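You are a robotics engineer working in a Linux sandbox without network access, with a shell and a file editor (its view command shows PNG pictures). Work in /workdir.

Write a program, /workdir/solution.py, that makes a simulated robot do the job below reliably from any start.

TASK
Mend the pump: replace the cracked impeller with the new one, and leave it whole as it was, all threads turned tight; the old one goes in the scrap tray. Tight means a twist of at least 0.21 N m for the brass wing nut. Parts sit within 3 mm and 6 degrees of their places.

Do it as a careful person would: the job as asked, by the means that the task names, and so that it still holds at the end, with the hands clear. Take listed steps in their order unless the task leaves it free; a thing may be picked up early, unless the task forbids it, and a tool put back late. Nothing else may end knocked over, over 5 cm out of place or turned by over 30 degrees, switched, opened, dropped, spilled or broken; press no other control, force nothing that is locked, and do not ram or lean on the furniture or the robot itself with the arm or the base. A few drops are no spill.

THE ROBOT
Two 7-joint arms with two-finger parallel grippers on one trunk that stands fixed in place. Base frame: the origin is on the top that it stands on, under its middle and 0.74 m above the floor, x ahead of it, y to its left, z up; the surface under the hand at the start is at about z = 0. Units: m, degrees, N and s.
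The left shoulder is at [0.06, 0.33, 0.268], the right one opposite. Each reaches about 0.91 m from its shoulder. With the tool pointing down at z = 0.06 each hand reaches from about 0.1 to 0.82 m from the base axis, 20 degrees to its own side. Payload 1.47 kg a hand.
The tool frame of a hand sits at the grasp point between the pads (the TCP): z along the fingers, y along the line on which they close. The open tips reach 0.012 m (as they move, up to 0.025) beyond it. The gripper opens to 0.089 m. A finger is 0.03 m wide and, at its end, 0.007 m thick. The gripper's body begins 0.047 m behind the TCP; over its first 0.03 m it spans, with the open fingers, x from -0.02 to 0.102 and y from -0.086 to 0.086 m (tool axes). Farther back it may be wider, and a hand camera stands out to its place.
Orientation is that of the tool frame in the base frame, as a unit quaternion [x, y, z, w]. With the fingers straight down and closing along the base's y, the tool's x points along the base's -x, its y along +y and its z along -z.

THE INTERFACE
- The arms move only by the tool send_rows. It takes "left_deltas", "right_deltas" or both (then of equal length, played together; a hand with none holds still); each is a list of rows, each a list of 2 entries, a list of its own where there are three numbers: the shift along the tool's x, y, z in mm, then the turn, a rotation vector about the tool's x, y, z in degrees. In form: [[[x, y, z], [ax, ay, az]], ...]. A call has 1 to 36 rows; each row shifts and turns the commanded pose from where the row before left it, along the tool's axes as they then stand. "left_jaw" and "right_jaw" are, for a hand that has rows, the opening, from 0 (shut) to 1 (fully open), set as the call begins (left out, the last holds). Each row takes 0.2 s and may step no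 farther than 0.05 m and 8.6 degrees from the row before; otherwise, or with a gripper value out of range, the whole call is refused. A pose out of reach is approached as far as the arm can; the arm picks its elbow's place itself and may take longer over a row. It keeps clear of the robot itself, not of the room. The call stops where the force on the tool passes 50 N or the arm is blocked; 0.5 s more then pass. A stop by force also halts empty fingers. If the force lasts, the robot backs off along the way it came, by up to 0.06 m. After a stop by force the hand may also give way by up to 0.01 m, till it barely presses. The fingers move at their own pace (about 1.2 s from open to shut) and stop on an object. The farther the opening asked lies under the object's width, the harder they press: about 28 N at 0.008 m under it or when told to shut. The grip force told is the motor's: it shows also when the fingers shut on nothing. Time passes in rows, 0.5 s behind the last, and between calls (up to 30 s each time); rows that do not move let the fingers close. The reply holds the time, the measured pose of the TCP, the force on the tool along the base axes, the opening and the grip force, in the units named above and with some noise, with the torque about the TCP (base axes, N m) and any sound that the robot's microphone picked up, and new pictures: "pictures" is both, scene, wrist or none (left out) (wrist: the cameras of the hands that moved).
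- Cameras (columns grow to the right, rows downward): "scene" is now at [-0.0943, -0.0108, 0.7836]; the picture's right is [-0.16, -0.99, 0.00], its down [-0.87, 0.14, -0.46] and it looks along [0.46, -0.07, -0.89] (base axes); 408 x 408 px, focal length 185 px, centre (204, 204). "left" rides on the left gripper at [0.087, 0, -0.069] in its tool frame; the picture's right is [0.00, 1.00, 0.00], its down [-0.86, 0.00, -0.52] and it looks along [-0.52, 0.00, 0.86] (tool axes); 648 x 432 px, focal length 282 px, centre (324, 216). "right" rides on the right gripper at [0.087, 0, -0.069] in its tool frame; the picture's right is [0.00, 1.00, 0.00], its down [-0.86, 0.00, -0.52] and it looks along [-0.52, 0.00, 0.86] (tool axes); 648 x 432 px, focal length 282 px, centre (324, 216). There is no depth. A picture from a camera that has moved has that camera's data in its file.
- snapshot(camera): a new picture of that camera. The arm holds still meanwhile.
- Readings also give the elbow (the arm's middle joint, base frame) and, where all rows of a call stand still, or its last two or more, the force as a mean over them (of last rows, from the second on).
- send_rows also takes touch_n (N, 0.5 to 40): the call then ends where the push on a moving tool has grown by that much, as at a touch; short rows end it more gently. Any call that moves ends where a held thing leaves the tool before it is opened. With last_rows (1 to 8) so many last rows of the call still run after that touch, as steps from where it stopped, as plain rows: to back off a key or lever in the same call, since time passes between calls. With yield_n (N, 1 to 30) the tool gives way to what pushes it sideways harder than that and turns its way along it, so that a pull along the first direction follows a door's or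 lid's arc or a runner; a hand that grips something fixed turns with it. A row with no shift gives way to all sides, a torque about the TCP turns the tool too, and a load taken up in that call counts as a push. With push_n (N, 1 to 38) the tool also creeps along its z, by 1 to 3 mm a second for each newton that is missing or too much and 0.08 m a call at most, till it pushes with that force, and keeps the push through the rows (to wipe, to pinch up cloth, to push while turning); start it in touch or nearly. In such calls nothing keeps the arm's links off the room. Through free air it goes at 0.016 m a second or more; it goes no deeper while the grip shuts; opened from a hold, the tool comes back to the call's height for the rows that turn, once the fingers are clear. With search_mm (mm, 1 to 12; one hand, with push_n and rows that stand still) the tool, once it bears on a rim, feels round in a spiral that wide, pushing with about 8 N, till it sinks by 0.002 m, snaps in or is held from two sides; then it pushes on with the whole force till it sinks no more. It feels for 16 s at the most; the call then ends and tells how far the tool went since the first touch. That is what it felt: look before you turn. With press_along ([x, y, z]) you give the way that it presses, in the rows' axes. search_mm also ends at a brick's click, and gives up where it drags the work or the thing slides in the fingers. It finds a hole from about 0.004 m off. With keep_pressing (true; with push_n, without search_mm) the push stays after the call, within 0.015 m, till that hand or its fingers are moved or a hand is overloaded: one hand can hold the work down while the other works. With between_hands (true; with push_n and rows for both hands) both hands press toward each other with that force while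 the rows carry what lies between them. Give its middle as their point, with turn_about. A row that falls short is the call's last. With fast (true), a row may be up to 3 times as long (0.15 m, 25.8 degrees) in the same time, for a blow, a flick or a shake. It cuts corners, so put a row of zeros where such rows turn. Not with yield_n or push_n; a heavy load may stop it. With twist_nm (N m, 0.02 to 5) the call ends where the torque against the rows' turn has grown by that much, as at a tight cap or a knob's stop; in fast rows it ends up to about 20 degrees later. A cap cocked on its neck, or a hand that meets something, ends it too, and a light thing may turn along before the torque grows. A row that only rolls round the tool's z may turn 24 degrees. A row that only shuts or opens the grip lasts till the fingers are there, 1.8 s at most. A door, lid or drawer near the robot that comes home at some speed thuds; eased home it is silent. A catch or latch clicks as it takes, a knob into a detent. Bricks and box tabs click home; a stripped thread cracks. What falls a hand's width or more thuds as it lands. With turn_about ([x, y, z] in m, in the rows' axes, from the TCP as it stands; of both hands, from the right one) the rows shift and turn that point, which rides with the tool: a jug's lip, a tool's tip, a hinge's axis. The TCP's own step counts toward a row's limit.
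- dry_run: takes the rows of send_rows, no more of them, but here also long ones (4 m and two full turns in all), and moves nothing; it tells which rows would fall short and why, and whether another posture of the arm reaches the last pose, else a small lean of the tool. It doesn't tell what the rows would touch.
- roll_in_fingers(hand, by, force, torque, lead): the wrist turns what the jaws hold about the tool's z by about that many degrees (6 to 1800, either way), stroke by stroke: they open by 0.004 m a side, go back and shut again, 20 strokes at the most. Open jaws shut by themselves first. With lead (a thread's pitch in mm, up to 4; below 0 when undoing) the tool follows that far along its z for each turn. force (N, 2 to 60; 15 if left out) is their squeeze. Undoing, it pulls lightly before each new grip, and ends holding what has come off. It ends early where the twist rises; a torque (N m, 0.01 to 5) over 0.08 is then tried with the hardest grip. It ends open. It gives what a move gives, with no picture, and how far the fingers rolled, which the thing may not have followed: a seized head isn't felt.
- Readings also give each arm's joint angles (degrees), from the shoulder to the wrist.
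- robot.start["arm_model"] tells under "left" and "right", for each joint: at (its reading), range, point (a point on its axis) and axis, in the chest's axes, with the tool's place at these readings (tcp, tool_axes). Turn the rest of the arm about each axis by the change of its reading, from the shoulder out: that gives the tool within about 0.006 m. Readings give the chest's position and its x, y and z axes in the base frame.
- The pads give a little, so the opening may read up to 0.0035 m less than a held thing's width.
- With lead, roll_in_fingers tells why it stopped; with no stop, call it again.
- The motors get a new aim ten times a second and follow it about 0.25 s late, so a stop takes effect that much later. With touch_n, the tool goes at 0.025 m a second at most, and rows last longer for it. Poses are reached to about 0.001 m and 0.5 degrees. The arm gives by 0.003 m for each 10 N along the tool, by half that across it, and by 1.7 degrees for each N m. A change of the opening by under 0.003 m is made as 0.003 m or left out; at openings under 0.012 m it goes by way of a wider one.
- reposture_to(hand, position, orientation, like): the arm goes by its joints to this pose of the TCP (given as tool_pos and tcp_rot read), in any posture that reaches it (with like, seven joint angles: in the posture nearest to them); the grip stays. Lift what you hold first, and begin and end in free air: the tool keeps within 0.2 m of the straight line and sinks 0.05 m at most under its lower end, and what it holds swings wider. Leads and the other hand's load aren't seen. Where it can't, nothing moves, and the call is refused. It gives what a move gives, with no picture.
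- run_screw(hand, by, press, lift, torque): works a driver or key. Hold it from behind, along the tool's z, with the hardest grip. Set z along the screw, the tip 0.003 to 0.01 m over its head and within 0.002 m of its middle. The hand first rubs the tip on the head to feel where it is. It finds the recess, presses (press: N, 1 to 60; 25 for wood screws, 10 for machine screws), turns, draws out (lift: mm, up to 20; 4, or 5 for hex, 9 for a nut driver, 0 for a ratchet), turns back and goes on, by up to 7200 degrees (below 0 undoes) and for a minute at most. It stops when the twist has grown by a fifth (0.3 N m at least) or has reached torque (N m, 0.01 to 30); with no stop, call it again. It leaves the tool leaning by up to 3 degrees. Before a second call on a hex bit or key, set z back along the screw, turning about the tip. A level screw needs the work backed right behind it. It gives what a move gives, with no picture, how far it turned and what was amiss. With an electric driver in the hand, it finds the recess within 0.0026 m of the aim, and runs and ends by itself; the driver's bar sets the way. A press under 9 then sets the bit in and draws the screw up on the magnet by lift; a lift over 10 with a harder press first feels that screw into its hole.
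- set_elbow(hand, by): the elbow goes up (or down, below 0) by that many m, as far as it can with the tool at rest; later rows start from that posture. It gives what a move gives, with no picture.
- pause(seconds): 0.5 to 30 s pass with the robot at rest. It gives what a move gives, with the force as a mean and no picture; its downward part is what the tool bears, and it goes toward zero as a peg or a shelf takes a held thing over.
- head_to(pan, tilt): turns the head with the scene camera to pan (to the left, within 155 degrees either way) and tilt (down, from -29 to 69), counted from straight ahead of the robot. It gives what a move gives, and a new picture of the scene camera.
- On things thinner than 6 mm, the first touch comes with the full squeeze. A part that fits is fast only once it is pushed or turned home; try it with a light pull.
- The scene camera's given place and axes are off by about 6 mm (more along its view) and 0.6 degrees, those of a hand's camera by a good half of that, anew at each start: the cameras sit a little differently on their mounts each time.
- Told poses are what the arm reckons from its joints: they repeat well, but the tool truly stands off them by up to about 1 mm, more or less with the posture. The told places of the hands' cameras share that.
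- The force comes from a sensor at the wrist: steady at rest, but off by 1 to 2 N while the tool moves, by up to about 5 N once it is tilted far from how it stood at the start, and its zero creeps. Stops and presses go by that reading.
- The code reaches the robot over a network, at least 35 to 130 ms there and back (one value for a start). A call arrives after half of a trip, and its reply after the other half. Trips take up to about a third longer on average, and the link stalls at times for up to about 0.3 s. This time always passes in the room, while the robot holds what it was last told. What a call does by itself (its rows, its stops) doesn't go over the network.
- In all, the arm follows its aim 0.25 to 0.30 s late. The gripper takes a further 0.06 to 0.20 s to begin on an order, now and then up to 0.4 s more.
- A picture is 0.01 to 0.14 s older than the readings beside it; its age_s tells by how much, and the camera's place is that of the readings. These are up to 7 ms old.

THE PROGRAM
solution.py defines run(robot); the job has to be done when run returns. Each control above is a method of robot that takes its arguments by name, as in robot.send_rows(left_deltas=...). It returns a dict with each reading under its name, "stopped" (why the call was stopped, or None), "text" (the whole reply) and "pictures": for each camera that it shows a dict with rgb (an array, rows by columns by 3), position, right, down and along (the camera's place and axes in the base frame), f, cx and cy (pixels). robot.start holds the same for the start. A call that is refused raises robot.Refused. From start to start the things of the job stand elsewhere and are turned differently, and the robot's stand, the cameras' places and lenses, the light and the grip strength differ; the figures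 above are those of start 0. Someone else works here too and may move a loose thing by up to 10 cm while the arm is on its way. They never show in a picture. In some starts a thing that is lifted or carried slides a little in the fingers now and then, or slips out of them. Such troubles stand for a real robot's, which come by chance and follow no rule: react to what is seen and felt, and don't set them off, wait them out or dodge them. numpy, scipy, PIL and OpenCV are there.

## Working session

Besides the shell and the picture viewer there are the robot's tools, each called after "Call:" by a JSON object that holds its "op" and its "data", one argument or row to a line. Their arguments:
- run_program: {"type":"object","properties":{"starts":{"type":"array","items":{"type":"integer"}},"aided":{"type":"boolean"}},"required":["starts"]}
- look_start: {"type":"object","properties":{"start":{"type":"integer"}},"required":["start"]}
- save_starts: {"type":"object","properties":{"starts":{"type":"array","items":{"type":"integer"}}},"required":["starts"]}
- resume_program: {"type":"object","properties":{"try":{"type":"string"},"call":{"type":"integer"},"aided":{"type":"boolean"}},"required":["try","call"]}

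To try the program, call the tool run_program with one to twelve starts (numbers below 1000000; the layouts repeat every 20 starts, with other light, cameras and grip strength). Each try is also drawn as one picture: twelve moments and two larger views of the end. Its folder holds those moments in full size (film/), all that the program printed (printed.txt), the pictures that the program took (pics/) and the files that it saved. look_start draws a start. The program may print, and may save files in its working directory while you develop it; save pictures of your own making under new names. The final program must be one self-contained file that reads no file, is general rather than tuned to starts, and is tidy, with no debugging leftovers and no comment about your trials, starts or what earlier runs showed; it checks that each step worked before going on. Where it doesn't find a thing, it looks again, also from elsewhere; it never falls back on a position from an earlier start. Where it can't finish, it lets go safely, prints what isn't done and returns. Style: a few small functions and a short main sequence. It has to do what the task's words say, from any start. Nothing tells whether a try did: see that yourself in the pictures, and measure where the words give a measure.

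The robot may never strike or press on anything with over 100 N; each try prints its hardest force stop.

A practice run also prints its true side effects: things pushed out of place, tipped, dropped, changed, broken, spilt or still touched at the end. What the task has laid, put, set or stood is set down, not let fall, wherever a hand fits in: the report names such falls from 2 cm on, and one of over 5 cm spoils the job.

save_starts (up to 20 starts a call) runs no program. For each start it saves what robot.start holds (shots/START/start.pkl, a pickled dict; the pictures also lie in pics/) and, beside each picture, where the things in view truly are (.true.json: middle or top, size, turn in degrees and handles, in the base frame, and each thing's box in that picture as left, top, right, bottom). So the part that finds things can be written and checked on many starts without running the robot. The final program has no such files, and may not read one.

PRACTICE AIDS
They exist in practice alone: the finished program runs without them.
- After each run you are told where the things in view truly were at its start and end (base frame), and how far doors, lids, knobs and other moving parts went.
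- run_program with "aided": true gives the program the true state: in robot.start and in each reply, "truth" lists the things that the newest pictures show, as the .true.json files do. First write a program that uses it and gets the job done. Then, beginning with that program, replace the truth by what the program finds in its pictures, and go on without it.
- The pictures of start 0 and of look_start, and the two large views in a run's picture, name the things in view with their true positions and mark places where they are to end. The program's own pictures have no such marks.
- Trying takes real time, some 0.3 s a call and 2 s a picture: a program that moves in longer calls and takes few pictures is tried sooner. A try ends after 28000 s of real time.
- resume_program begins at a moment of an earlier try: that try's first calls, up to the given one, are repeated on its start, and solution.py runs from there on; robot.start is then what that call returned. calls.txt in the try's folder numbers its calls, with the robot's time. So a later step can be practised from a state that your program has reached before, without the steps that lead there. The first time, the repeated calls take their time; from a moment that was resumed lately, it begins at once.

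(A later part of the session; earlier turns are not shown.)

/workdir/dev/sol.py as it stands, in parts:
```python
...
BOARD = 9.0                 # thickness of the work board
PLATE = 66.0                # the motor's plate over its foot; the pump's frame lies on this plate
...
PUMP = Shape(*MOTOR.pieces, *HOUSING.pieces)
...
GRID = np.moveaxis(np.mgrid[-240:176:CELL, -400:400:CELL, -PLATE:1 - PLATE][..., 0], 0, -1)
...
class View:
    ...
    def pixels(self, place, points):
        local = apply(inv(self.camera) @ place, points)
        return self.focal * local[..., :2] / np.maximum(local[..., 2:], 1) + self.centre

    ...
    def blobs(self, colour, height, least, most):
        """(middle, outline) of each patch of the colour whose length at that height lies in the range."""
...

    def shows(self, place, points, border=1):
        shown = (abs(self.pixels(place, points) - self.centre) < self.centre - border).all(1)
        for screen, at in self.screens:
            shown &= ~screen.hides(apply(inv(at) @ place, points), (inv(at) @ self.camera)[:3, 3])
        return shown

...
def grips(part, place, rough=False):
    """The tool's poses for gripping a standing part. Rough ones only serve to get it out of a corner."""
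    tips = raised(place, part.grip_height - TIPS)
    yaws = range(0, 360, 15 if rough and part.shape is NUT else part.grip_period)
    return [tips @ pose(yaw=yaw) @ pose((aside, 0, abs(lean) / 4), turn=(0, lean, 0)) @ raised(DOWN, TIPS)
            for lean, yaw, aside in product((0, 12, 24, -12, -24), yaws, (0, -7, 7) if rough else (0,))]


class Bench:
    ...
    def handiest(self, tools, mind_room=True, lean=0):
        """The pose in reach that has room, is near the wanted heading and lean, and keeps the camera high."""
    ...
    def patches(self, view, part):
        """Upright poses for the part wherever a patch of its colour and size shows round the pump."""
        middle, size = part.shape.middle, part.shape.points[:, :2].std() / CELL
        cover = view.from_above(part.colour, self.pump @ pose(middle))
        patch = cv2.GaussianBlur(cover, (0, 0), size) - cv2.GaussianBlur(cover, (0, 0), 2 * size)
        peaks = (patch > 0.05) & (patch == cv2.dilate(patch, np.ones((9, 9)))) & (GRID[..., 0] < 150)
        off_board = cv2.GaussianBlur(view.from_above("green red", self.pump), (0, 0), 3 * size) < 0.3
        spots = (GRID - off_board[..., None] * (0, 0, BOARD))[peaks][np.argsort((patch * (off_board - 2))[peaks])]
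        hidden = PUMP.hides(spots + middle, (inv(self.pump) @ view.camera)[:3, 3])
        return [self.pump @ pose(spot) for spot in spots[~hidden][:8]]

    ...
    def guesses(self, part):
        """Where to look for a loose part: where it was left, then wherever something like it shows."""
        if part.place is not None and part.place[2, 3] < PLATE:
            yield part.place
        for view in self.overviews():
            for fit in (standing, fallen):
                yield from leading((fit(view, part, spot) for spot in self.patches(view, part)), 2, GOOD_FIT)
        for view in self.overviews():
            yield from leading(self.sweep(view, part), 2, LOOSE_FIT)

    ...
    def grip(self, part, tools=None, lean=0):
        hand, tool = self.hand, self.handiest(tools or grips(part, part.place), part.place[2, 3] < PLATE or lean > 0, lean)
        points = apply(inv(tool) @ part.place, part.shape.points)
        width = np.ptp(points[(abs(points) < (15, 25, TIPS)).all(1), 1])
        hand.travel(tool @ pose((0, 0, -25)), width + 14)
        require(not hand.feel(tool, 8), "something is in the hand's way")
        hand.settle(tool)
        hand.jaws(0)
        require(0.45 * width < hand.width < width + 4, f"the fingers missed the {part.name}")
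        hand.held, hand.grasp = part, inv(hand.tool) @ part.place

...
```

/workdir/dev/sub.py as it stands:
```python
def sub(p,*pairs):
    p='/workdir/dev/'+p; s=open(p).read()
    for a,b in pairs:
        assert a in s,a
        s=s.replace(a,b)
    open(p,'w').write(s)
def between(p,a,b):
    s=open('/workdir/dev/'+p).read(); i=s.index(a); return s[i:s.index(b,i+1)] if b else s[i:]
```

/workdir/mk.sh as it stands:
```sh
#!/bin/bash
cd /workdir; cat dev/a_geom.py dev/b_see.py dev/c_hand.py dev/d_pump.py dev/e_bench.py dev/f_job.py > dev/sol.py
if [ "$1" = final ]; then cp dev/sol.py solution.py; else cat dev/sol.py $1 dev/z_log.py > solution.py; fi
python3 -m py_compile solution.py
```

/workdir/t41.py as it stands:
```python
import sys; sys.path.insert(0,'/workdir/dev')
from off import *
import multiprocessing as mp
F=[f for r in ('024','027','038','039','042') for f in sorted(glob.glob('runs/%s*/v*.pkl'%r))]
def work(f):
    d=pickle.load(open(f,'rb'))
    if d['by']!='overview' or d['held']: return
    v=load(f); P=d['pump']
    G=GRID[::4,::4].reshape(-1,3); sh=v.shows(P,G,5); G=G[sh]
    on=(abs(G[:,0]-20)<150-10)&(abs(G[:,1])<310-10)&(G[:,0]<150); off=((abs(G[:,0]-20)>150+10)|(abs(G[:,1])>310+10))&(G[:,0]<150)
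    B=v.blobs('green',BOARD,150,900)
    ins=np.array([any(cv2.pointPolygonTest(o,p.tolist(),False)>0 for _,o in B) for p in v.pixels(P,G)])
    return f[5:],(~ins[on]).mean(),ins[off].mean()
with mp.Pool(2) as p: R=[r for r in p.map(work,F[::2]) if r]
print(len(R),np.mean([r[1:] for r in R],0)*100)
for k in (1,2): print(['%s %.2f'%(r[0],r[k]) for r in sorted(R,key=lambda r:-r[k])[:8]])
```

```bash
cd /workdir && cat dev/f_job.py; cat dev/sub.py; cat dev/t41.py
```

```text
# ---------------------------------------------------------------- the steps

HAND_REST = pose((330, -170, 370)) @ DOWN, [25, -25, 10, 115, 5, 88, -140]          # a pose and its joint angles
HELPER_REST = pose((370, 500, 380), -90) @ DOWN, [-5, -26, -12, 116, -5, 89, 75]
HARDEST = 44.0              # N, the most that a hand pushes or pulls


def get_ready(bench):
    """Give both wrists room to turn, and find the pump."""
    bench.helper.reposture(*HELPER_REST)
    bench.hand.reposture(*HAND_REST)
    bench.pump, bench.hand.mount = find_pump(bench.hand)


def strokes(bench, nut, end):
    """Grip the nut on its stud again and again; each time, yield the turn that takes the hand to the end heading."""
    hand, yaw = bench.hand, (yaw_of(nut.place) + 175) % 180 - 175
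    height = (nut.place - bench.seat(nut))[2, 3]
    for stroke in range(24):
        tool = pose(raised(bench.seat(nut), max(height, 0) + nut.grip_height)[:3, 3], yaw) @ DOWN
        (hand.move if stroke else hand.travel)(tool, 42)
        hand.settle(tool)
        hand.jaws(0)
        require(12 < hand.width < 22, "the fingers missed the wing nut")
        yield yaw - end
        hand.jaws(42)
        height += (yaw_of(hand.tool) - yaw) / 360 * PITCH
        yaw = yaw_of(hand.tool) + (180 if end else -180)


def unscrew(bench, nut):
    """Undo the nut by half turns, with a light pull after each, till it comes off in the fingers."""
    hand = bench.hand
    for turn in strokes(bench, nut, end=0):
        hand.send(screw_rows(turn) + forward(-2.5) + [STILL] * 2)
        if hand.load[2] > -3 and hand.press(hand.tool[2, 3] + 9, 6):
            hand.held, hand.grasp = nut, inv(raised(DOWN, nut.grip_height))
            return
    raise Trouble("the wing nut does not come off")


def tighten(bench, nut):
    """Run the nut down by half turns, then turn it by small steps till the twist is enough."""
    hand = bench.hand
    for turn in strokes(bench, nut, end=-180):
        if hand.send(forward(1) + screw_rows(turn) + [STILL], twist_nm=0.15) or hand.load[5] > 0.1:
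            twists = [0, 0, 0]
            while np.mean(twists[-3:]) < TIGHT and len(twists) < 27:
                hand.send(screw_rows(3) + [STILL] * 2)
                twists.append(hand.load[5])
            if np.mean(twists[-3:]) >= TIGHT:
                return hand.release()
    raise Trouble("the wing nut does not get tight")


@contextmanager
def pump_held_down(bench):
    """The helping hand comes in at a slant, takes the near stud by its root and leans on the pump."""
    helper = bench.helper
    hold = bench.pump @ pose((0, STUDS[1] + 3, 2), -90, (0, -50, 0)) @ DOWN @ pose((-15, 0, -TIPS))
    before = hold @ pose((0, 0, -60))
    helper.move(pose((0, 40, 90)) @ before, 30)
    try:
        helper.move(before)
        require(not helper.feel(raised(hold, 2), 8), "something is in the helping hand's way")
        helper.settle(hold)
        helper.jaws(0)
        require(not helper.press(hold[2, 3] - 8, 30), "the helping hand finds no hold on the pump")
        yield
    finally:
        bench.hand.ease()
        helper.ease()
        helper.jaws(30)
        for place in (before, pose((0, 40, 90)) @ before, HELPER_REST[0]):
            helper.move(place)


def remove_nut(bench, nut, cover):
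    if bench.on_pump(nut):
        _, spot = bench.free_places(cover, nut)
        unscrew(bench, nut)
        bench.set_down(spot)
    bench.find(nut)


def remove_housing(bench, part):
    if bench.on_pump(part):
        hand, (spot,) = bench.hand, bench.free_places(part)
        bench.grip(part)
        require(not hand.feel(raised(hand.tool, part.entry + 8), 10), "the housing does not come off")
        bench.set_down(spot)
    bench.find(part)


def in_tray(bench, part):
    bench.find(part)
    return apart(part.place, bench.find_tray()) < 40


def scrap_impeller(bench, old):
    hand = bench.hand
    if bench.on_pump(old):
        with pump_held_down(bench):
            bench.grip(old)
            require(hand.press(hand.tool[2, 3] + old.entry + 4, HARDEST) and hand.load[2] > -6, "the impeller sticks")
    elif not in_tray(bench, old):
        bench.pick_up(old)
    if hand.held:
        bench.set_down(bench.find_tray())
        require(in_tray(bench, old), "the impeller is not in the tray")


def fit_impeller(bench, new):
    hand = bench.hand
    if bench.on_pump(new):
        bench.grip(new)
    else:
        bench.slip_on(new, HARDEST)
    home = bench.tool_for(bench.seat(new))[2, 3]
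    hand.press(min(home + 2, hand.tool[2, 3]), HARDEST)
    hand.press(home - 4, min(hand.load[2] + 10, HARDEST))
    hand.release()
    require(bench.seated(new), "the new impeller is not home")


def fit_housing(bench, part):
    hand = bench.hand
    if bench.on_pump(part):
        bench.grip(part)
    else:
        bench.slip_on(part, 8)
    home = bench.tool_for(bench.seat(part))
    hand.feel(raised(home, 2), 5)
    hand.press(home[2, 3] - 3, 8)
    hand.release()
    require(bench.seated(part), "the housing is not home")


def fit_nut(bench, nut):
    hand = bench.hand
    if not bench.on_pump(nut):
        bench.slip_on(nut, 6)
        hand.press(hand.tool[2, 3] - nut.entry, 2.5)
        hand.release()
        require(bench.on_pump(nut), "the wing nut is not on its stud")
    tighten(bench, nut)
    if not bench.seated(nut):
        unscrew(bench, nut)
        raise Trouble("the wing nut is not home")


def recover(bench):
    bench.free_hand()
    with suppress(Trouble, bench.hand.robot.Refused):
        bench.hand.travel(HAND_REST[0])
        bench.hand.reposture(*HAND_REST)
    bench.follow_pump()


def persist(bench, step, *parts):
    """Do a step; after a setback free the hand, look afresh and come from another side. False if nothing helps."""
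    for attempt, heading in enumerate((0, 0, -90, 0, -180, -45, -135, -225, 0)):
        bench.heading = heading
        try:
            if attempt and bench.pump is not None:
                recover(bench)
            step(bench, *parts)
            return True
        except (Trouble, bench.hand.robot.Refused) as trouble:
            print(f"Setback: {trouble}")
    return False


def run(robot):
    bench, cover = Bench(robot), housing()
    right_nut, left_nut = (wing_nut(y) for y in STUDS)
    plan = [("find the pump", get_ready),
            ("take off the right wing nut", remove_nut, right_nut, cover),
            ("take off the left wing nut", remove_nut, left_nut, cover),
            ("lift off the housing", remove_housing, cover),
            ("put the cracked impeller in the tray", scrap_impeller, impeller("cracked impeller", "brown", False)),
            ("fit the new impeller", fit_impeller, impeller("new impeller", "white", True)),
            ("put the housing back", fit_housing, cover),
            ("tighten the right wing nut", fit_nut, right_nut),
            ("tighten the left wing nut", fit_nut, left_nut),
            ("take the hand clear", Bench.overview)]
    for done, (_, step, *parts) in enumerate(plan):
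        if not persist(bench, step, *parts):
            persist(bench, Bench.free_hand)
            print("Not done:", "; ".join(entry[0] for entry in plan[done:]))
            return
    print("The pump is mended and the cracked impeller is in the scrap tray.")
def sub(p,*pairs):
    p='/workdir/dev/'+p; s=open(p).read()
    for a,b in pairs:
        assert a in s,a
        s=s.replace(a,b)
    open(p,'w').write(s)
def between(p,a,b):
    s=open('/workdir/dev/'+p).read(); i=s.index(a); return s[i:s.index(b,i+1)] if b else s[i:]cat: dev/t41.py: No such file or directory
```

```bash
cd /workdir && ls && cat t41.py; cat dev/z_log.py; cat dev/x10.py; cat dev/x11.py; cat lg.sh fl.sh tl.sh tw.py
```

```text
__pycache__
a.png
all_scene.png
b.png
dev
dev_023
dev_027
e1.py
fl.sh
lg.sh
lk.py
ls_truth.py
mk.sh
mont.py
o1.txt
o2.txt
pics
r1.pk
r2.pk
runs
sec.sh
sh.sh
shots
slides.py
solution.py
st.py
st2.py
start0
t1.py
t10.py
t11.py
t12.py
t13.py
t14.py
t15.py
t16.py
t17.py
t18.py
t19.py
t2.py
t20.py
t3.py
t30.py
t31.py
t32.py
t33.py
t34.py
t35.py
t36.py
t37.py
t38.py
t39.py
t4.py
t40.py
t41.py
t5.py
t6.py
t7.py
t8.py
t9.py
tl.sh
tw.py
import sys; sys.path.insert(0,'/workdir/dev')
from off import *
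import multiprocessing as mp
F=[f for r in ('024','027','038','039','042') for f in sorted(glob.glob('runs/%s*/v*.pkl'%r))]
def work(f):
    d=pickle.load(open(f,'rb'))
    if d['by']!='overview' or d['held']: return
    v=load(f); P=d['pump']
    G=GRID[::4,::4].reshape(-1,3); sh=v.shows(P,G,5); G=G[sh]
    on=(abs(G[:,0]-20)<150-10)&(abs(G[:,1])<310-10)&(G[:,0]<150); off=((abs(G[:,0]-20)>150+10)|(abs(G[:,1])>310+10))&(G[:,0]<150)
    B=v.blobs('green',BOARD,150,900)
    ins=np.array([any(cv2.pointPolygonTest(o,p.tolist(),False)>0 for _,o in B) for p in v.pixels(P,G)])
    return f[5:],(~ins[on]).mean(),ins[off].mean()
with mp.Pool(2) as p: R=[r for r in p.map(work,F[::2]) if r]
print(len(R),np.mean([r[1:] for r in R],0)*100)
for k in (1,2): print(['%s %.2f'%(r[0],r[k]) for r in sorted(R,key=lambda r:-r[k])[:8]])


# ======== DEV LOGGING
import pickle as _pk, sys as _sys, traceback as _tb, types as _ty
np.set_printoptions(suppress=True, precision=2, linewidth=200)
_S = dict(n=0, f=None, depth=0)
def _w(*a):
    if _S['f'] is None: _S['f'] = open('log.txt', 'w')
    print(*a, file=_S['f'], flush=True)
def _fmt(x):
    if isinstance(x, np.ndarray) and x.shape == (4, 4):
        t = tilt_of(x)
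        return '<%.1f %.1f %.1f y%.1f t%.1f>' % (*x[:3, 3], yaw_of(x), t)
    if isinstance(x, Part): return x.name
    if isinstance(x, (float, np.floating)): return '%.2f' % x
    if isinstance(x, tuple) or isinstance(x, list) and len(x) < 3: return '(' + ', '.join(map(_fmt, x)) + ')'
    if isinstance(x, (str, int, bool, np.bool_)) or x is None: return str(x)[:90]
    return '.'
class _Robot:
    def __init__(s, r): s._r = r; s.start = r.start; s.Refused = r.Refused
    def __getattr__(s, k):
        def f(**kw):
            r = getattr(s._r, k)(**kw); _S['n'] += 1; _S['last'] = r
            h = 'left' if 'left_deltas' in kw or kw.get('hand') == 'left' else 'right'
            if h + '_tool_pos' in r:
                T = pose(np.array(r[h + '_tool_pos']) * 1000); T[:3, :3] = Rotation.from_quat(r[h + '_tcp_rot']).as_matrix()
                ex = [l[:160] for l in r['text'].split('\n') if not l.startswith(('left_', 'right_', 'chest', 'head', 't:', 'right joints', 'left joints'))]
                if h == 'right' and abs(r['left_wrist_force'][2]) > 7: ex = ['L', *r['left_wrist_force']] + ex
                _w('      #%d t%.0f %s' % (_S['n'], r['t'], 'L' * (h == 'left') + _sys._getframe(2 + (_sys._getframe(2).f_code.co_name == '_send2')).f_code.co_name), _fmt(T @ DOWN), 'F', *r[h + '_wrist_force'], 'Mz', r[h + '_moment'][2], 'w%.1f' % (r[h + '_width'] * 1000), 'g%.0f' % r[h + '_grasp_force'], 'e%.0f' % (r[h + '_elbow'][2] * 1000), 'q%.0f' % r[h + '_joint angles'][6], *ex)
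            elif k == 'dry_run': _w('      dry', r['text'][:200])
            return r
        return f
def _wrap(owner, name):
    fn = getattr(owner, name) if owner else globals()[name]
    def g(*a, **k):
        if name != 'locate': _w(' ' * _S['depth'] + '>', name, '#%d' % _S['n'], *[_fmt(x) for x in a])
        _S['depth'] += 1
        try: r = fn(*a, **k)
        except Exception as e:
            _w(' ' * _S['depth'] + '!!', name, repr(e)[:200]); raise
        finally: _S['depth'] -= 1
        if name == 'locate': (r[1] > 0.42 or _sys._getframe(1).f_code.co_name != 'search') and _w(' ' * _S['depth'] + '= locate', [n for n, v in globals().items() if v is a[1]][:1], len(a[2]), _fmt(a[2][0]), '->', _fmt(r))
        elif r is not None and _fmt(r) != '.': _w(' ' * _S['depth'] + '=', name, _fmt(r))
        return r
    if owner: setattr(owner, name, g)
    else: globals()[name] = g
_look = Hand.look
def _look2(s):
    v = _look(s); r = _S['last']
    tr = [t for t in r.get('truth', []) if 'tilt' in t and t['name'].split()[-1] in ('nut', 'impeller', 'housing', 'tray')]
    p = dict(r['pictures'][s.side]); p['rgb'] = cv2.imencode('.png', p['rgb'])[1]
    _pk.dump(dict(pic=p, tool=s.tool, width=s.width, mount=s.mount, truth=r.get('truth'), held=s.held and s.held.name, grasp=s.grasp, by=_sys._getframe(1).f_code.co_name, pump=getattr(_S.get('bench'), 'pump', None)), open('v%04d.pkl' % _S['n'], 'wb'))
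    now = ['%s %s y%.0f t%.0f' % (t['name'], [round(c * 1000) for c in t['centre']], t['yaw'], t['tilt']) for t in tr]
    _w('    LOOK v%04d' % _S['n'], '; '.join(x for x in now if x not in _S.get('tr', []))); _S['tr'] = now
    return v
Hand.look = _look2
_init = Bench.__init__
def _init2(s, *a): _S['bench'] = s; _init(s, *a)
Bench.__init__ = _init2
_QUIET = set('require leading readings standing fallen levels_near sweep upright grips turn_between overviews recognise balanced grain slid onto_edges search best handiest on_its_side apart forward seat strokes persist contextmanager replace room grip_pose sightings guesses patches tool_for pose nudge raised apply yaw_of tilt_of drum block wing_nut impeller housing finger_shape fit_edges bounds onto_outline spins rows_between screw_rows run dataclass least_squares'.split()) | set(globals().get('_MORE_QUIET', ()))
for _k, _v in list(vars(Bench).items()):
    if isinstance(_v, _ty.FunctionType) and _k[0] != '_' and _k not in _QUIET: _wrap(Bench, _k)
for _k, _v in list(globals().items()):
    if isinstance(_v, _ty.FunctionType) and _k[0] != '_' and _k not in _QUIET: _wrap(None, _k)
def _resume(robot, folder, call):
    import glob
    d = _pk.load(open([f for f in sorted(glob.glob('/workdir/runs/%s/v*.pkl' % folder)) if int(f[-8:-4]) <= call][-1], 'rb'))
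    return d
_run = run
def run(robot):
    try: _run(_Robot(robot))
    except Exception:
        _w(_tb.format_exc()); print(_tb.format_exc()[-200:])
        b = _S.get('bench')
        if b:
            b.hand.look(); b.hand.held = None
            try:
                b.hand.jaws(40)
                for a in (-80, 60): b.overview(a)
            except Exception: pass

_send = Hand.send
_R = dict(rng=None, n=0)
def _send2(self, rows, opening=None, **o):
    if _R['rng'] is None: _R['rng'] = np.random.default_rng(int(self.robot.start['pictures']['scene']['rgb'].sum()))
    rng = _R['rng']
    if self.held and opening is None and len(rows) > 3 and _R['n'] < 4 and rng.random() < 0.12:
        _R['n'] += 1; k = int(rng.integers(1, len(rows)))
        if self.read(self.robot.send_rows(right_deltas=rows[:k], **o)): return 'touch'
        print('DROP', self.held.name, (self.tool @ self.grasp)[:3, 3].round(), end=' ')
        self.robot.send_rows(right_deltas=rows[k:k + 2], right_jaw=(self.width + 9) / WIDE, **o)
        self.robot.send_rows(right_deltas=[STILL], right_jaw=0)
        return _send(self, [STILL])
    return _send(self, rows, opening, **o)
Hand.send = _send2

_T=[([236.0, 49.6, 275.9], [[0.999993, 0.003664, -0.000496, 296.311413], [-0.003663, 0.999993, 0.000294, 129.349599], [0.000497, -0.000292, 1.0, 74.99513], [0.0, 0.0, 0.0, 1.0]], [[0.999995, 0.00219, 0.002397, 5.075864], [-0.002182, 0.999991, -0.003569, -1.023758], [-0.002405, 0.003564, 0.999991, -2.933729], [0.0, 0.0, 0.0, 1.0]]), ([235.4, 101.1, 275.2], [[0.999992, -0.004097, -0.000178, 294.385464], [0.004097, 0.999992, -9.9e-05, 180.123389], [0.000178, 9.9e-05, 1.0, 74.99578], [0.0, 0.0, 0.0, 1.0]], [[0.999967, 0.007962, 0.001824, -0.563084], [-0.007955, 0.999963, -0.003362, 0.096721], [-0.001851, 0.003347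, 0.999993, 0.330095], [0.0, 0.0, 0.0, 1.0]]), ([236.4, -99.9, 274.3], [[1.0, 0.00019, -0.000225, 295.853986], [-0.00019, 1.0, -0.000149, -19.994716], [0.000225, 0.000149, 1.0, 75.003339], [0.0, 0.0, 0.0, 1.0]], [[0.999988, -0.003942, 0.002952, -1.383663], [0.003961, 0.999972, -0.006394, -0.246435], [-0.002927, 0.006406, 0.999975, 1.704177], [0.0, 0.0, 0.0, 1.0]])]
def _bench(robot):
    bench = Bench(robot); _, p, m = min(_T, key=lambda t: norm(bench.hand.tool[:3, 3] - t[0]))
    bench.pump, bench.hand.mount = np.array(p), np.array(m)
    return bench

def run(robot):
    bench = _bench(robot)
    if bench.pump[1, 3] < 0:
        print(persist(bench, scrap_impeller, impeller("cracked impeller", "brown", False)))
    else:
        ok = persist(bench, fit_housing, housing()); print(ok)
        if ok and bench.pump[1, 3] > 150:
            for y in STUDS:
                nut = wing_nut(y); nut.loose = True
                print(persist(bench, fit_nut, nut))
    bench.overview()
#!/bin/bash
# lg.sh run startpattern nth lines
awk -v p="$2" -v n="${3:-1}" -v m="${4:-30}" '$0~p{c++} c>=n && k++<m' runs/$1*/log.txt | grep -v '^ *> \(check\|see_pump\|overv\|release\)' | sed 's/^ *//; s/ e[0-9]* q-*[0-9]*//; s/ t[0-9]* / /; s/stopped in row \([0-9]*\) (right hand): the \([a-z]*\).*/STOP\1 \2/; s/brass wing //g; s/stops so far[^N]*N//; s/right hand would fall short: row [0-9, ]*//; s/right hand out of reach, approached as far as the arm can: row [0-9, ]*//' | cut -c1-${5:-130}
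#!/bin/bash
cat runs/$1*/log.txt | sed 's/^ *//; s/ e[0-9]* q-*[0-9]*//; s/ t[0-9]* / /; s/ Mz [-0-9.]*//; s/right hand would fall short: row [0-9, ]*//; s/right hand out of reach, approached as far as the arm can: row [0-9, ]*//; s/= locate //; s/ <[^>]*> -> / /; s/stopped in row \([0-9]*\) (right hand): the \([a-z]*\).*/STOP\1 \2/; s/; no clear.*//; s/brass wing //g' | grep -v "PUMP\|MOTOR\|see_pump\|> overview\|patches\|0\.[0-3][0-9])$\|^dry every\|> free_pl\|> find\|^LOOK v[0-9]* $\| shift \| move .*g[0-9]*$" | cut -c1-125
#!/bin/bash
# tl.sh run name : truth of a part at each look + main events
cat runs/$1*/log.txt | sed 's/^ *//' | awk -v n="$2" '/^LOOK/{k=split($0,a,/; |v[0-9]+ /); for(i=2;i<=k;i++) if(a[i]~n) print "  T",$2,a[i]; next} /^> (stand_up|_tip|grip |look_at|pick_up)|^!! (grip|stand|find|look|free)|stopped in row/{print}' | sed 's/ e[0-9]* q-*[0-9]*//; s/ t[0-9]* / /; s/ Mz [-0-9.]*//; s/stops so far[^N]*N//; s/stopped in row \([0-9]*\) (right hand): the \([a-z]*\).*/STOP\1 \2/' | cut -c1-130
import re,sys,glob
for f in sorted(sum([glob.glob('/workdir/runs/%s*/log.txt'%a) for a in sys.argv[1:]],[])):
    L=open(f).read().split('\n')
    for i,l in enumerate(L):
        if '> tighten' in l:
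            j=next((k for k in range(i,len(L)) if 'LOOK' in L[k]),len(L)-1)
            T=[m for m in L[i+1:j] if ' tighten <' in m]
            v=[(float(re.search(r' y(\S+)',m)[1]),float(re.search(r'Mz (\S+)',m)[1]),'stopped' in m) for m in T]
            k=next((n for n,x in enumerate(v) if x[2] or x[1]>.1),0)
            print(f.split('/')[-2][4:],k,' '.join('%.0f:%.0f'%(a,b*100) for a,b,c in v[k:]),'|',*re.findall(r'nut \[\d+, -?\d+, 129\] y(\S+)',L[j])[:1])
```

```bash
cd /workdir && cat > e2.py <<'EOF'
import sys; sys.path.insert(0,'/workdir/dev')
from sub import *
sub('e_bench.py',
(between('e_bench.py','        off_board = cv2.GaussianBlur','        hidden = PUMP.hides'),
'''        off_board = ~view.on_board(view.pixels(self.pump, GRID[peaks]))
        spots = (GRID[peaks] - off_board[:, None] * (0, 0, BOARD))[np.argsort(patch[peaks] * (off_board - 2))]
'''),
('if part.place is not None and part.place[2, 3] < PLATE:','if part.place is not None and part.place[2, 3] < PLATE and not self.heading:'),
('''        hand, tool = self.hand, self.handiest(tools or grips(part, part.place), part.place[2, 3] < PLATE or lean > 0, lean)
''','''        hand, mind_room = self.hand, part.place[2, 3] < PLATE or lean > 0
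        tool = self.handiest(tools or grips(part, part.place), mind_room, lean)
'''))
sub('b_see.py',('''    def shows(self, place, points, border=1):''','''    def on_board(self, pixels):
        outlines = [outline for _, outline in self.blobs("green", BOARD, 150, 900)]
        return np.array([any(cv2.pointPolygonTest(outline, pixel.tolist(), False) > 0 for outline in outlines)
                         for pixel in pixels], bool)

    def shows(self, place, points, border=1):'''))
EOF
python3 e2.py && ./mk.sh && cat t20.py && awk 'length>120' dev/sol.py && python3 -m pyflakes dev/sol.py; grep -c . dev/sol.py
```

```text
import sys; sys.path.insert(0,'/workdir/dev')
from off import *
P={'nut':wing_nut(0),'new':impeller('new','white',1),'cracked':impeller('c','brown',1),'housing':housing()}
for k,p in P.items():
    o=[]
    for lean in (0,12,24):
        for yaw in (0,p.grip_period*3):
            tool=raised(pose(),p.grip_height-TIPS)@pose((0,0,lean/4),yaw,(0,lean,0))@raised(DOWN,TIPS)
            pts=apply(inv(tool),p.shape.points); o.append(np.ptp(pts[(abs(pts)<(15,25,TIPS)).all(1),1]))
    print(k,np.array(o))
for r in sorted(sum([glob.glob('/workdir/runs/%s*'%a) for a in sys.argv[1:]],[])):
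    res={k:[[],[0]] for k in P}; t0=time.time(); n=0
    for f in sorted(glob.glob(r+'/v*.pkl'))[:60]:
        d=pickle.load(open(f,'rb'))
        if d['by']!='overview' or d['held'] or n>5: continue
        v=load(f); b=Bench.__new__(Bench); b.pump=d['pump']; n+=1
        for k,p in P.items():
            T=[np.array(t['centre'][:2])*1000 for t in truth(v,k) if t['centre'][2]<0.045]
            S=[as_guessed(v,p,s) for s in b.patches(v,p)]
            res[k][0]+=[max([s for p,s in S if norm(p[:2,3]-t)<10],default=0) for t in T]
            res[k][1]+=[s for p,s in S if all(norm(p[:2,3]-t)>10 for t in T)]
            for pl,s in S:
                if k!='cracked' and pl[2,3]<5 and any(norm(pl[:2,3]-t)<12 for t in T): print('level',f,k,fmt(pl))
    print(r[-2:],*['%s %.2f z%d/%d f%.2f |'%(k[:3],min([x for x in a if x],default=0),a.count(0),len(a),max(b)) for k,(a,b) in res.items()],'%.1f'%((time.time()-t0)/n))
875
python3.13: No module named pyflakes
```

Call:
{"op": "run_program", "data": {
  "starts": [87,88,89,90,91,92,93,94,95,96,97,98]
}}

```text
start 87: the program ran to its end; ended at 1065 s after 673 calls; force stops 0; side effects: none; picture: runs/044_start87/film.png
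truly, at the start (base frame, m): new impeller middle [0.252, -0.267, 0.023], turned -102.0 degrees; pump housing middle [0.295, -0.02, 0.106], turned -90.0 degrees; brass wing nut middle [0.295, 0.027, 0.129], turned -90.0 degrees; brass wing nut middle [0.295, -0.067, 0.129], turned -90.0 degrees; scrap tray top [0.367, -0.173, 0.013], turned 160.0 degrees; drain pump leaflet middle [0.573, -0.004, 0.133], turned -91.0 degrees; pump motor middle [0.295, -0.02, 0.071], turned -90.0 degrees; green work board middle [0.315, -0.02, 0.005], turned -90.0 degrees; scrap tray middle [0.367, -0.173, 0.02], turned 160.0 degrees
truly, at the end (base frame, m): new impeller middle [0.296, -0.023, 0.092], turned 179.0 degrees; pump housing middle [0.297, -0.023, 0.106], turned -90.0 degrees; brass wing nut middle [0.296, 0.024, 0.129], turned -24.0 degrees; brass wing nut middle [0.296, -0.07, 0.129], turned -27.0 degrees; cracked impeller middle [0.363, -0.18, 0.027], turned -86.0 degrees; scrap tray top [0.368, -0.174, 0.013], turned 160.0 degrees; pump motor middle [0.296, -0.023, 0.071], turned -90.0 degrees; green work board middle [0.316, -0.021, 0.005], turned -90.0 degrees; scrap tray middle [0.368, -0.174, 0.02], turned 160.0 degrees; yellow t-shirt middle [0.274, 0.514, 0.032], its own corners (two of the hem, then the upper outer ends) [[0.185, 0.506, 0.002], [0.259, 0.519, 0.001], [0.318, 0.416, 0.001], [0.215, 0.59, 0.001]], the middle of its top edge [0.361, 0.491, 0.002], 22% lying open; drain pump leaflet middle [0.573, -0.004, 0.133], turned -91.0 degrees
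Setback: the wing nut slipped out of the fingers
Setback: the housing slipped out of the fingers
Setback: the housing slipped out of the fingers
The pump is mended and the cracked impeller is in the scrap tray.

start 88: the program ran to its end; ended at 984 s after 620 calls; force stops 0; side effects: none; picture: runs/044_start88/film.png
truly, at the start (base frame, m): new impeller middle [0.179, -0.023, 0.023], turned -26.0 degrees; pump housing middle [0.295, 0.18, 0.106], turned -90.0 degrees; brass wing nut middle [0.295, 0.227, 0.129], turned -90.0 degrees; brass wing nut middle [0.295, 0.133, 0.129], turned -90.0 degrees; scrap tray top [0.34, -0.043, 0.013], turned -106.0 degrees; drain pump leaflet middle [0.571, 0.161, 0.133], turned -91.0 degrees; scrap tray middle [0.34, -0.043, 0.02], turned -106.0 degrees; pump motor middle [0.295, 0.18, 0.071], turned -90.0 degrees; green work board middle [0.315, 0.18, 0.005], turned -90.0 degrees; yellow t-shirt middle [0.274, 0.714, 0.032], its own corners (two of the hem, then the upper outer ends) [[0.185, 0.706, 0.002], [0.259, 0.719, 0.001], [0.318, 0.616, 0.001], [0.215, 0.79, 0.001]], the middle of its top edge [0.361, 0.691, 0.002], 22% lying open
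truly, at the end (base frame, m): pump housing middle [0.295, 0.182, 0.106], turned -90.0 degrees; brass wing nut middle [0.296, 0.229, 0.129], turned -24.0 degrees; brass wing nut middle [0.295, 0.135, 0.129], turned -30.0 degrees; cracked impeller middle [0.338, -0.04, 0.027], turned -89.0 degrees; scrap tray top [0.34, -0.042, 0.013], turned -106.0 degrees; pump motor middle [0.295, 0.182, 0.071], turned -90.0 degrees; green work board middle [0.315, 0.181, 0.005], turned -90.0 degrees; scrap tray middle [0.34, -0.042, 0.02], turned -106.0 degrees; drain pump leaflet middle [0.571, 0.161, 0.133], turned -91.0 degrees; yellow t-shirt middle [0.274, 0.714, 0.032], its own corners (two of the hem, then the upper outer ends) [[0.185, 0.706, 0.002], [0.259, 0.719, 0.001], [0.318, 0.616, 0.001], [0.215, 0.79, 0.001]], the middle of its top edge [0.361, 0.691, 0.002], 22% lying open
The pump is mended and the cracked impeller is in the scrap tray.

start 89: the program ran to its end; ended at 998 s after 630 calls; force stops 0; side effects: none; picture: runs/044_start89/film.png
truly, at the start (base frame, m): new impeller middle [0.236, -0.061, 0.023], turned 70.0 degrees; pump housing middle [0.345, 0.13, 0.106], turned -90.0 degrees; brass wing nut middle [0.345, 0.177, 0.129], turned -90.0 degrees; brass wing nut middle [0.345, 0.083, 0.129], turned -90.0 degrees; scrap tray top [0.382, -0.043, 0.013], turned -127.0 degrees; scrap tray middle [0.382, -0.043, 0.02], turned -127.0 degrees; pump motor middle [0.345, 0.13, 0.071], turned -90.0 degrees; green work board middle [0.365, 0.13, 0.005], turned -90.0 degrees; drain pump leaflet middle [0.615, 0.13, 0.133], turned -90.0 degrees
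truly, at the end (base frame, m): new impeller middle [0.346, 0.131, 0.092], turned -1.0 degrees; pump housing middle [0.345, 0.131, 0.106], turned -90.0 degrees; brass wing nut middle [0.346, 0.178, 0.129], turned -25.0 degrees; brass wing nut middle [0.345, 0.084, 0.129], turned -27.0 degrees; cracked impeller middle [0.379, -0.04, 0.027], turned -89.0 degrees; scrap tray top [0.382, -0.043, 0.013], turned -128.0 degrees; pump motor middle [0.346, 0.131, 0.071], turned -91.0 degrees; green work board middle [0.366, 0.13, 0.005], turned -90.0 degrees; scrap tray middle [0.382, -0.043, 0.02], turned -128.0 degrees; drain pump leaflet middle [0.615, 0.13, 0.133], turned -90.0 degrees; yellow t-shirt middle [0.324, 0.664, 0.032], its own corners (two of the hem, then the upper outer ends) [[0.235, 0.656, 0.002], [0.309, 0.669, 0.001], [0.368, 0.566, 0.001], [0.265, 0.74, 0.001]], the middle of its top edge [0.411, 0.641, 0.002], 22% lying open
The pump is mended and the cracked impeller is in the scrap tray.

start 90: the program ran to its end; ended at 1003 s after 638 calls; force stops 0; side effects: none; picture: runs/044_start90/film.png
truly, at the start (base frame, m): new impeller middle [0.281, -0.054, 0.023], turned -61.0 degrees; pump housing middle [0.345, 0.13, 0.106], turned -90.0 degrees; brass wing nut middle [0.345, 0.177, 0.129], turned -90.0 degrees; brass wing nut middle [0.345, 0.083, 0.129], turned -90.0 degrees; scrap tray top [0.42, -0.095, 0.013], turned -90.0 degrees; scrap tray middle [0.42, -0.095, 0.02], turned -90.0 degrees; pump motor middle [0.345, 0.13, 0.071], turned -90.0 degrees; green work board middle [0.365, 0.13, 0.005], turned -90.0 degrees; drain pump leaflet middle [0.615, 0.13, 0.133], turned -90.0 degrees
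truly, at the end (base frame, m): new impeller middle [0.347, 0.131, 0.092], turned -91.0 degrees; pump housing middle [0.348, 0.131, 0.106], turned -90.0 degrees; brass wing nut middle [0.347, 0.178, 0.129], turned -22.0 degrees; brass wing nut middle [0.346, 0.084, 0.129], turned -30.0 degrees; cracked impeller middle [0.417, -0.094, 0.027], turned -90.0 degrees; scrap tray top [0.421, -0.095, 0.013], turned -90.0 degrees; pump motor middle [0.347, 0.131, 0.071], turned -90.0 degrees; green work board middle [0.366, 0.13, 0.005], turned -90.0 degrees; scrap tray middle [0.421, -0.095, 0.02], turned -90.0 degrees; drain pump leaflet middle [0.615, 0.13, 0.133], turned -90.0 degrees; yellow t-shirt middle [0.324, 0.664, 0.032], its own corners (two of the hem, then the upper outer ends) [[0.235, 0.656, 0.002], [0.309, 0.669, 0.001], [0.368, 0.566, 0.001], [0.265, 0.74, 0.001]], the middle of its top edge [0.411, 0.641, 0.002], 22% lying open
The pump is mended and the cracked impeller is in the scrap tray.

start 91: the program ran to its end; ended at 1001 s after 640 calls; force stops 0; side effects: none; picture: runs/044_start91/film.png
truly, at the start (base frame, m): new impeller middle [0.253, -0.155, 0.023], turned -1.0 degrees; pump housing middle [0.345, 0.13, 0.106], turned -90.0 degrees; brass wing nut middle [0.345, 0.177, 0.129], turned -90.0 degrees; brass wing nut middle [0.345, 0.083, 0.129], turned -90.0 degrees; scrap tray top [0.42, -0.095, 0.013], turned -90.0 degrees; scrap tray middle [0.42, -0.095, 0.02], turned -90.0 degrees; pump motor middle [0.345, 0.13, 0.071], turned -90.0 degrees; green work board middle [0.365, 0.13, 0.005], turned -90.0 degrees; drain pump leaflet middle [0.621, 0.125, 0.133], turned -88.0 degrees
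truly, at the end (base frame, m): new impeller middle [0.346, 0.13, 0.092], turned 1.0 degrees; pump housing middle [0.345, 0.13, 0.106], turned -90.0 degrees; brass wing nut middle [0.346, 0.177, 0.129], turned -25.0 degrees; brass wing nut middle [0.345, 0.083, 0.129], turned -25.0 degrees; cracked impeller middle [0.418, -0.095, 0.027], turned -90.0 degrees; scrap tray top [0.42, -0.095, 0.013], turned -90.0 degrees; pump motor middle [0.346, 0.13, 0.071], turned -90.0 degrees; green work board middle [0.365, 0.13, 0.005], turned -90.0 degrees; scrap tray middle [0.42, -0.095, 0.02], turned -90.0 degrees; yellow t-shirt middle [0.324, 0.664, 0.032], its own corners (two of the hem, then the upper outer ends) [[0.235, 0.656, 0.002], [0.309, 0.669, 0.001], [0.368, 0.566, 0.001], [0.265, 0.74, 0.001]], the middle of its top edge [0.411, 0.641, 0.002], 22% lying open; drain pump leaflet middle [0.621, 0.125, 0.133], turned -88.0 degrees
Setback: the fingers missed the wing nut
The pump is mended and the cracked impeller is in the scrap tray.

start 92: the program ran to its end; ended at 1067 s after 657 calls; force stops 0; side effects: none; picture: runs/044_start92/film.png
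truly, at the start (base frame, m): new impeller middle [0.28, -0.143, 0.023], turned 179.0 degrees; pump housing middle [0.345, 0.13, 0.106], turned -90.0 degrees; brass wing nut middle [0.345, 0.177, 0.129], turned -90.0 degrees; brass wing nut middle [0.345, 0.083, 0.129], turned -90.0 degrees; scrap tray top [0.42, -0.095, 0.013], turned -90.0 degrees; scrap tray middle [0.42, -0.095, 0.02], turned -90.0 degrees; pump motor middle [0.345, 0.13, 0.071], turned -90.0 degrees; green work board middle [0.365, 0.13, 0.005], turned -90.0 degrees; drain pump leaflet middle [0.615, 0.13, 0.133], turned -90.0 degrees
truly, at the end (base frame, m): new impeller middle [0.346, 0.13, 0.092], turned -171.0 degrees; pump housing middle [0.346, 0.13, 0.106], turned -91.0 degrees; brass wing nut middle [0.345, 0.083, 0.129], turned -29.0 degrees; brass wing nut middle [0.346, 0.177, 0.129], turned -21.0 degrees; cracked impeller middle [0.417, -0.095, 0.027], turned -91.0 degrees; scrap tray top [0.421, -0.095, 0.013], turned -90.0 degrees; pump motor middle [0.346, 0.13, 0.071], turned -91.0 degrees; green work board middle [0.366, 0.13, 0.005], turned -90.0 degrees; scrap tray middle [0.421, -0.095, 0.02], turned -90.0 degrees; drain pump leaflet middle [0.615, 0.13, 0.133], turned -90.0 degrees; yellow t-shirt middle [0.324, 0.664, 0.032], its own corners (two of the hem, then the upper outer ends) [[0.235, 0.656, 0.002], [0.309, 0.669, 0.001], [0.368, 0.566, 0.001], [0.265, 0.74, 0.001]], the middle of its top edge [0.411, 0.641, 0.002], 22% lying open
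Setback: the wing nut slipped out of the fingers
Setback: the fingers missed the wing nut
The pump is mended and the cracked impeller is in the scrap tray.

start 93: the program ran to its end; ended at 963 s after 619 calls; force stops 0; side effects: none; picture: runs/044_start93/film.png
truly, at the start (base frame, m): new impeller middle [0.32, -0.146, 0.023], turned -12.0 degrees; pump housing middle [0.345, 0.13, 0.106], turned -90.0 degrees; brass wing nut middle [0.345, 0.177, 0.129], turned -90.0 degrees; brass wing nut middle [0.345, 0.083, 0.129], turned -90.0 degrees; scrap tray top [0.404, -0.046, 0.013], turned 91.0 degrees; scrap tray middle [0.404, -0.046, 0.02], turned 91.0 degrees; pump motor middle [0.345, 0.13, 0.071], turned -90.0 degrees; green work board middle [0.365, 0.13, 0.005], turned -90.0 degrees; drain pump leaflet middle [0.615, 0.13, 0.133], turned -90.0 degrees
truly, at the end (base frame, m): new impeller middle [0.346, 0.131, 0.092], turned -90.0 degrees; pump housing middle [0.347, 0.132, 0.106], turned -90.0 degrees; brass wing nut middle [0.347, 0.178, 0.129], turned -21.0 degrees; brass wing nut middle [0.346, 0.084, 0.129], turned -30.0 degrees; cracked impeller middle [0.402, -0.046, 0.027], turned -90.0 degrees; scrap tray top [0.404, -0.046, 0.013], turned 91.0 degrees; pump motor middle [0.346, 0.131, 0.071], turned -90.0 degrees; green work board middle [0.366, 0.13, 0.005], turned -90.0 degrees; scrap tray middle [0.404, -0.046, 0.02], turned 91.0 degrees; drain pump leaflet middle [0.615, 0.13, 0.133], turned -90.0 degrees; yellow t-shirt middle [0.324, 0.664, 0.032], its own corners (two of the hem, then the upper outer ends) [[0.235, 0.656, 0.002], [0.309, 0.669, 0.001], [0.368, 0.566, 0.001], [0.265, 0.74, 0.001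]], the middle of its top edge [0.411, 0.641, 0.002], 22% lying open
The pump is mended and the cracked impeller is in the scrap tray.

start 94: the program ran to its end; ended at 1016 s after 623 calls; force stops 0; side effects: none; picture: runs/044_start94/film.png
truly, at the start (base frame, m): new impeller middle [0.27, -0.177, 0.023], turned -156.0 degrees; pump housing middle [0.345, 0.08, 0.106], turned -90.0 degrees; brass wing nut middle [0.345, 0.127, 0.129], turned -90.0 degrees; brass wing nut middle [0.345, 0.033, 0.129], turned -90.0 degrees; scrap tray top [0.4, -0.087, 0.013], turned 28.0 degrees; pump motor middle [0.345, 0.08, 0.071], turned -90.0 degrees; scrap tray middle [0.4, -0.087, 0.02], turned 28.0 degrees; green work board middle [0.365, 0.08, 0.005], turned -90.0 degrees; drain pump leaflet middle [0.615, 0.08, 0.133], turned -90.0 degrees
truly, at the end (base frame, m): new impeller middle [0.346, 0.082, 0.092], turned -180.0 degrees; pump housing middle [0.346, 0.082, 0.106], turned -90.0 degrees; brass wing nut middle [0.346, 0.129, 0.129], turned -27.0 degrees; brass wing nut middle [0.346, 0.035, 0.129], turned -26.0 degrees; cracked impeller middle [0.399, -0.085, 0.027], turned -91.0 degrees; scrap tray top [0.401, -0.086, 0.013], turned 28.0 degrees; pump motor middle [0.346, 0.082, 0.071], turned -90.0 degrees; green work board middle [0.366, 0.081, 0.005], turned -90.0 degrees; scrap tray middle [0.401, -0.086, 0.02], turned 28.0 degrees; yellow t-shirt middle [0.324, 0.614, 0.032], its own corners (two of the hem, then the upper outer ends) [[0.235, 0.606, 0.002], [0.309, 0.619, 0.001], [0.368, 0.516, 0.001], [0.265, 0.69, 0.001]], the middle of its top edge [0.411, 0.591, 0.002], 22% lying open; drain pump leaflet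 middle [0.615, 0.08, 0.133], turned -90.0 degrees
The pump is mended and the cracked impeller is in the scrap tray.

start 95: the program ran to its end; ended at 1012 s after 618 calls; force stops 0; side effects: none; picture: runs/044_start95/film.png
truly, at the start (base frame, m): new impeller middle [0.308, -0.037, 0.023], turned -29.0 degrees; pump housing middle [0.345, 0.13, 0.106], turned -90.0 degrees; brass wing nut middle [0.345, 0.177, 0.129], turned -90.0 degrees; brass wing nut middle [0.345, 0.083, 0.129], turned -90.0 degrees; scrap tray top [0.42, -0.095, 0.013], turned -90.0 degrees; scrap tray middle [0.42, -0.095, 0.02], turned -90.0 degrees; pump motor middle [0.345, 0.13, 0.071], turned -90.0 degrees; green work board middle [0.365, 0.13, 0.005], turned -90.0 degrees; drain pump leaflet middle [0.628, 0.104, 0.133], turned -90.0 degrees
truly, at the end (base frame, m): new impeller middle [0.347, 0.13, 0.092], turned -91.0 degrees; pump housing middle [0.347, 0.13, 0.106], turned -90.0 degrees; brass wing nut middle [0.347, 0.177, 0.129], turned -25.0 degrees; brass wing nut middle [0.346, 0.083, 0.129], turned -29.0 degrees; cracked impeller middle [0.417, -0.093, 0.027], turned -89.0 degrees; scrap tray top [0.421, -0.095, 0.013], turned -90.0 degrees; pump motor middle [0.347, 0.13, 0.071], turned -90.0 degrees; green work board middle [0.366, 0.13, 0.005], turned -90.0 degrees; scrap tray middle [0.421, -0.095, 0.02], turned -90.0 degrees; yellow t-shirt middle [0.324, 0.664, 0.032], its own corners (two of the hem, then the upper outer ends) [[0.235, 0.656, 0.002], [0.309, 0.669, 0.001], [0.368, 0.566, 0.001], [0.265, 0.74, 0.001]], the middle of its top edge [0.411, 0.641, 0.002], 22% lying open; drain pump leaflet middle [0.628,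 0.104, 0.133], turned -90.0 degrees
The pump is mended and the cracked impeller is in the scrap tray.

start 96: the program ran to its end; ended at 1033 s after 629 calls; force stops 0; side effects: none; picture: runs/044_start96/film.png
truly, at the start (base frame, m): new impeller middle [0.32, -0.297, 0.023], turned -136.0 degrees; pump housing middle [0.345, -0.02, 0.106], turned -90.0 degrees; brass wing nut middle [0.345, 0.027, 0.129], turned -90.0 degrees; brass wing nut middle [0.345, -0.067, 0.129], turned -90.0 degrees; scrap tray top [0.42, -0.245, 0.013], turned -90.0 degrees; pump motor middle [0.345, -0.02, 0.071], turned -90.0 degrees; green work board middle [0.365, -0.02, 0.005], turned -90.0 degrees; drain pump leaflet middle [0.615, -0.02, 0.133], turned -90.0 degrees; scrap tray middle [0.42, -0.245, 0.02], turned -90.0 degrees
truly, at the end (base frame, m): new impeller middle [0.347, -0.02, 0.092], turned -180.0 degrees; pump housing middle [0.347, -0.02, 0.106], turned -91.0 degrees; brass wing nut middle [0.347, 0.027, 0.129], turned -28.0 degrees; brass wing nut middle [0.346, -0.067, 0.129], turned -23.0 degrees; cracked impeller middle [0.417, -0.245, 0.027], turned -82.0 degrees; scrap tray top [0.421, -0.245, 0.013], turned -90.0 degrees; pump motor middle [0.347, -0.02, 0.071], turned -90.0 degrees; green work board middle [0.366, -0.02, 0.005], turned -90.0 degrees; scrap tray middle [0.421, -0.245, 0.02], turned -90.0 degrees; yellow t-shirt middle [0.324, 0.514, 0.032], its own corners (two of the hem, then the upper outer ends) [[0.235, 0.506, 0.002], [0.309, 0.519, 0.001], [0.368, 0.416, 0.001], [0.265, 0.59, 0.001]], the middle of its top edge [0.411, 0.491, 0.002], 22% lying open; drain pump leaflet middle [0.615, -0.02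, 0.133], turned -90.0 degrees
The pump is mended and the cracked impeller is in the scrap tray.

start 97: the program ran to its end; ended at 1078 s after 654 calls; force stops 0; side effects: none; picture: runs/044_start97/film.png
truly, at the start (base frame, m): new impeller middle [0.216, -0.262, 0.023], turned -108.0 degrees; pump housing middle [0.295, -0.02, 0.106], turned -90.0 degrees; brass wing nut middle [0.295, 0.027, 0.129], turned -90.0 degrees; brass wing nut middle [0.295, -0.067, 0.129], turned -90.0 degrees; scrap tray top [0.332, -0.204, 0.013], turned -86.0 degrees; scrap tray middle [0.332, -0.204, 0.02], turned -86.0 degrees; drain pump leaflet middle [0.571, -0.017, 0.133], turned -89.0 degrees; pump motor middle [0.295, -0.02, 0.071], turned -90.0 degrees; green work board middle [0.315, -0.02, 0.005], turned -90.0 degrees
truly, at the end (base frame, m): pump housing middle [0.297, -0.018, 0.106], turned -91.0 degrees; brass wing nut middle [0.297, 0.028, 0.129], turned -31.0 degrees; brass wing nut middle [0.296, -0.066, 0.129], turned -25.0 degrees; cracked impeller middle [0.332, -0.203, 0.027], turned -91.0 degrees; scrap tray top [0.333, -0.204, 0.013], turned -86.0 degrees; pump motor middle [0.297, -0.019, 0.071], turned -90.0 degrees; green work board middle [0.316, -0.02, 0.005], turned -90.0 degrees; scrap tray middle [0.333, -0.204, 0.02], turned -86.0 degrees; yellow t-shirt middle [0.274, 0.514, 0.032], its own corners (two of the hem, then the upper outer ends) [[0.185, 0.506, 0.002], [0.259, 0.519, 0.001], [0.318, 0.416, 0.001], [0.215, 0.59, 0.001]], the middle of its top edge [0.361, 0.491, 0.002], 22% lying open; drain pump leaflet middle [0.571, -0.017, 0.133], turned -89.0 degrees
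Setback: the fingers missed the wing nut
The pump is mended and the cracked impeller is in the scrap tray.

start 98: the program ran to its end; ended at 965 s after 616 calls; force stops 0; side effects: none; picture: runs/044_start98/film.png
truly, at the start (base frame, m): new impeller middle [0.23, -0.244, 0.023], turned -152.0 degrees; pump housing middle [0.295, -0.02, 0.106], turned -90.0 degrees; brass wing nut middle [0.295, 0.027, 0.129], turned -90.0 degrees; brass wing nut middle [0.295, -0.067, 0.129], turned -90.0 degrees; scrap tray top [0.346, -0.211, 0.013], turned -165.0 degrees; drain pump leaflet middle [0.57, -0.043, 0.133], turned -91.0 degrees; pump motor middle [0.295, -0.02, 0.071], turned -90.0 degrees; scrap tray middle [0.346, -0.211, 0.02], turned -165.0 degrees; green work board middle [0.315, -0.02, 0.005], turned -90.0 degrees
truly, at the end (base frame, m): pump housing middle [0.296, -0.018, 0.106], turned -90.0 degrees; brass wing nut middle [0.296, 0.029, 0.129], turned -24.0 degrees; brass wing nut middle [0.296, -0.065, 0.129], turned -31.0 degrees; cracked impeller middle [0.345, -0.209, 0.027], turned -81.0 degrees; scrap tray top [0.347, -0.21, 0.013], turned -165.0 degrees; pump motor middle [0.296, -0.018, 0.071], turned -90.0 degrees; green work board middle [0.316, -0.019, 0.005], turned -90.0 degrees; scrap tray middle [0.347, -0.21, 0.02], turned -165.0 degrees; yellow t-shirt middle [0.274, 0.514, 0.032], its own corners (two of the hem, then the upper outer ends) [[0.185, 0.506, 0.002], [0.259, 0.519, 0.001], [0.318, 0.416, 0.001], [0.215, 0.59, 0.001]], the middle of its top edge [0.361, 0.491, 0.002], 22% lying open; drain pump leaflet middle [0.57, -0.043, 0.133], turned -91.0 degrees
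The pump is mended and the cracked impeller is in the scrap tray.
```

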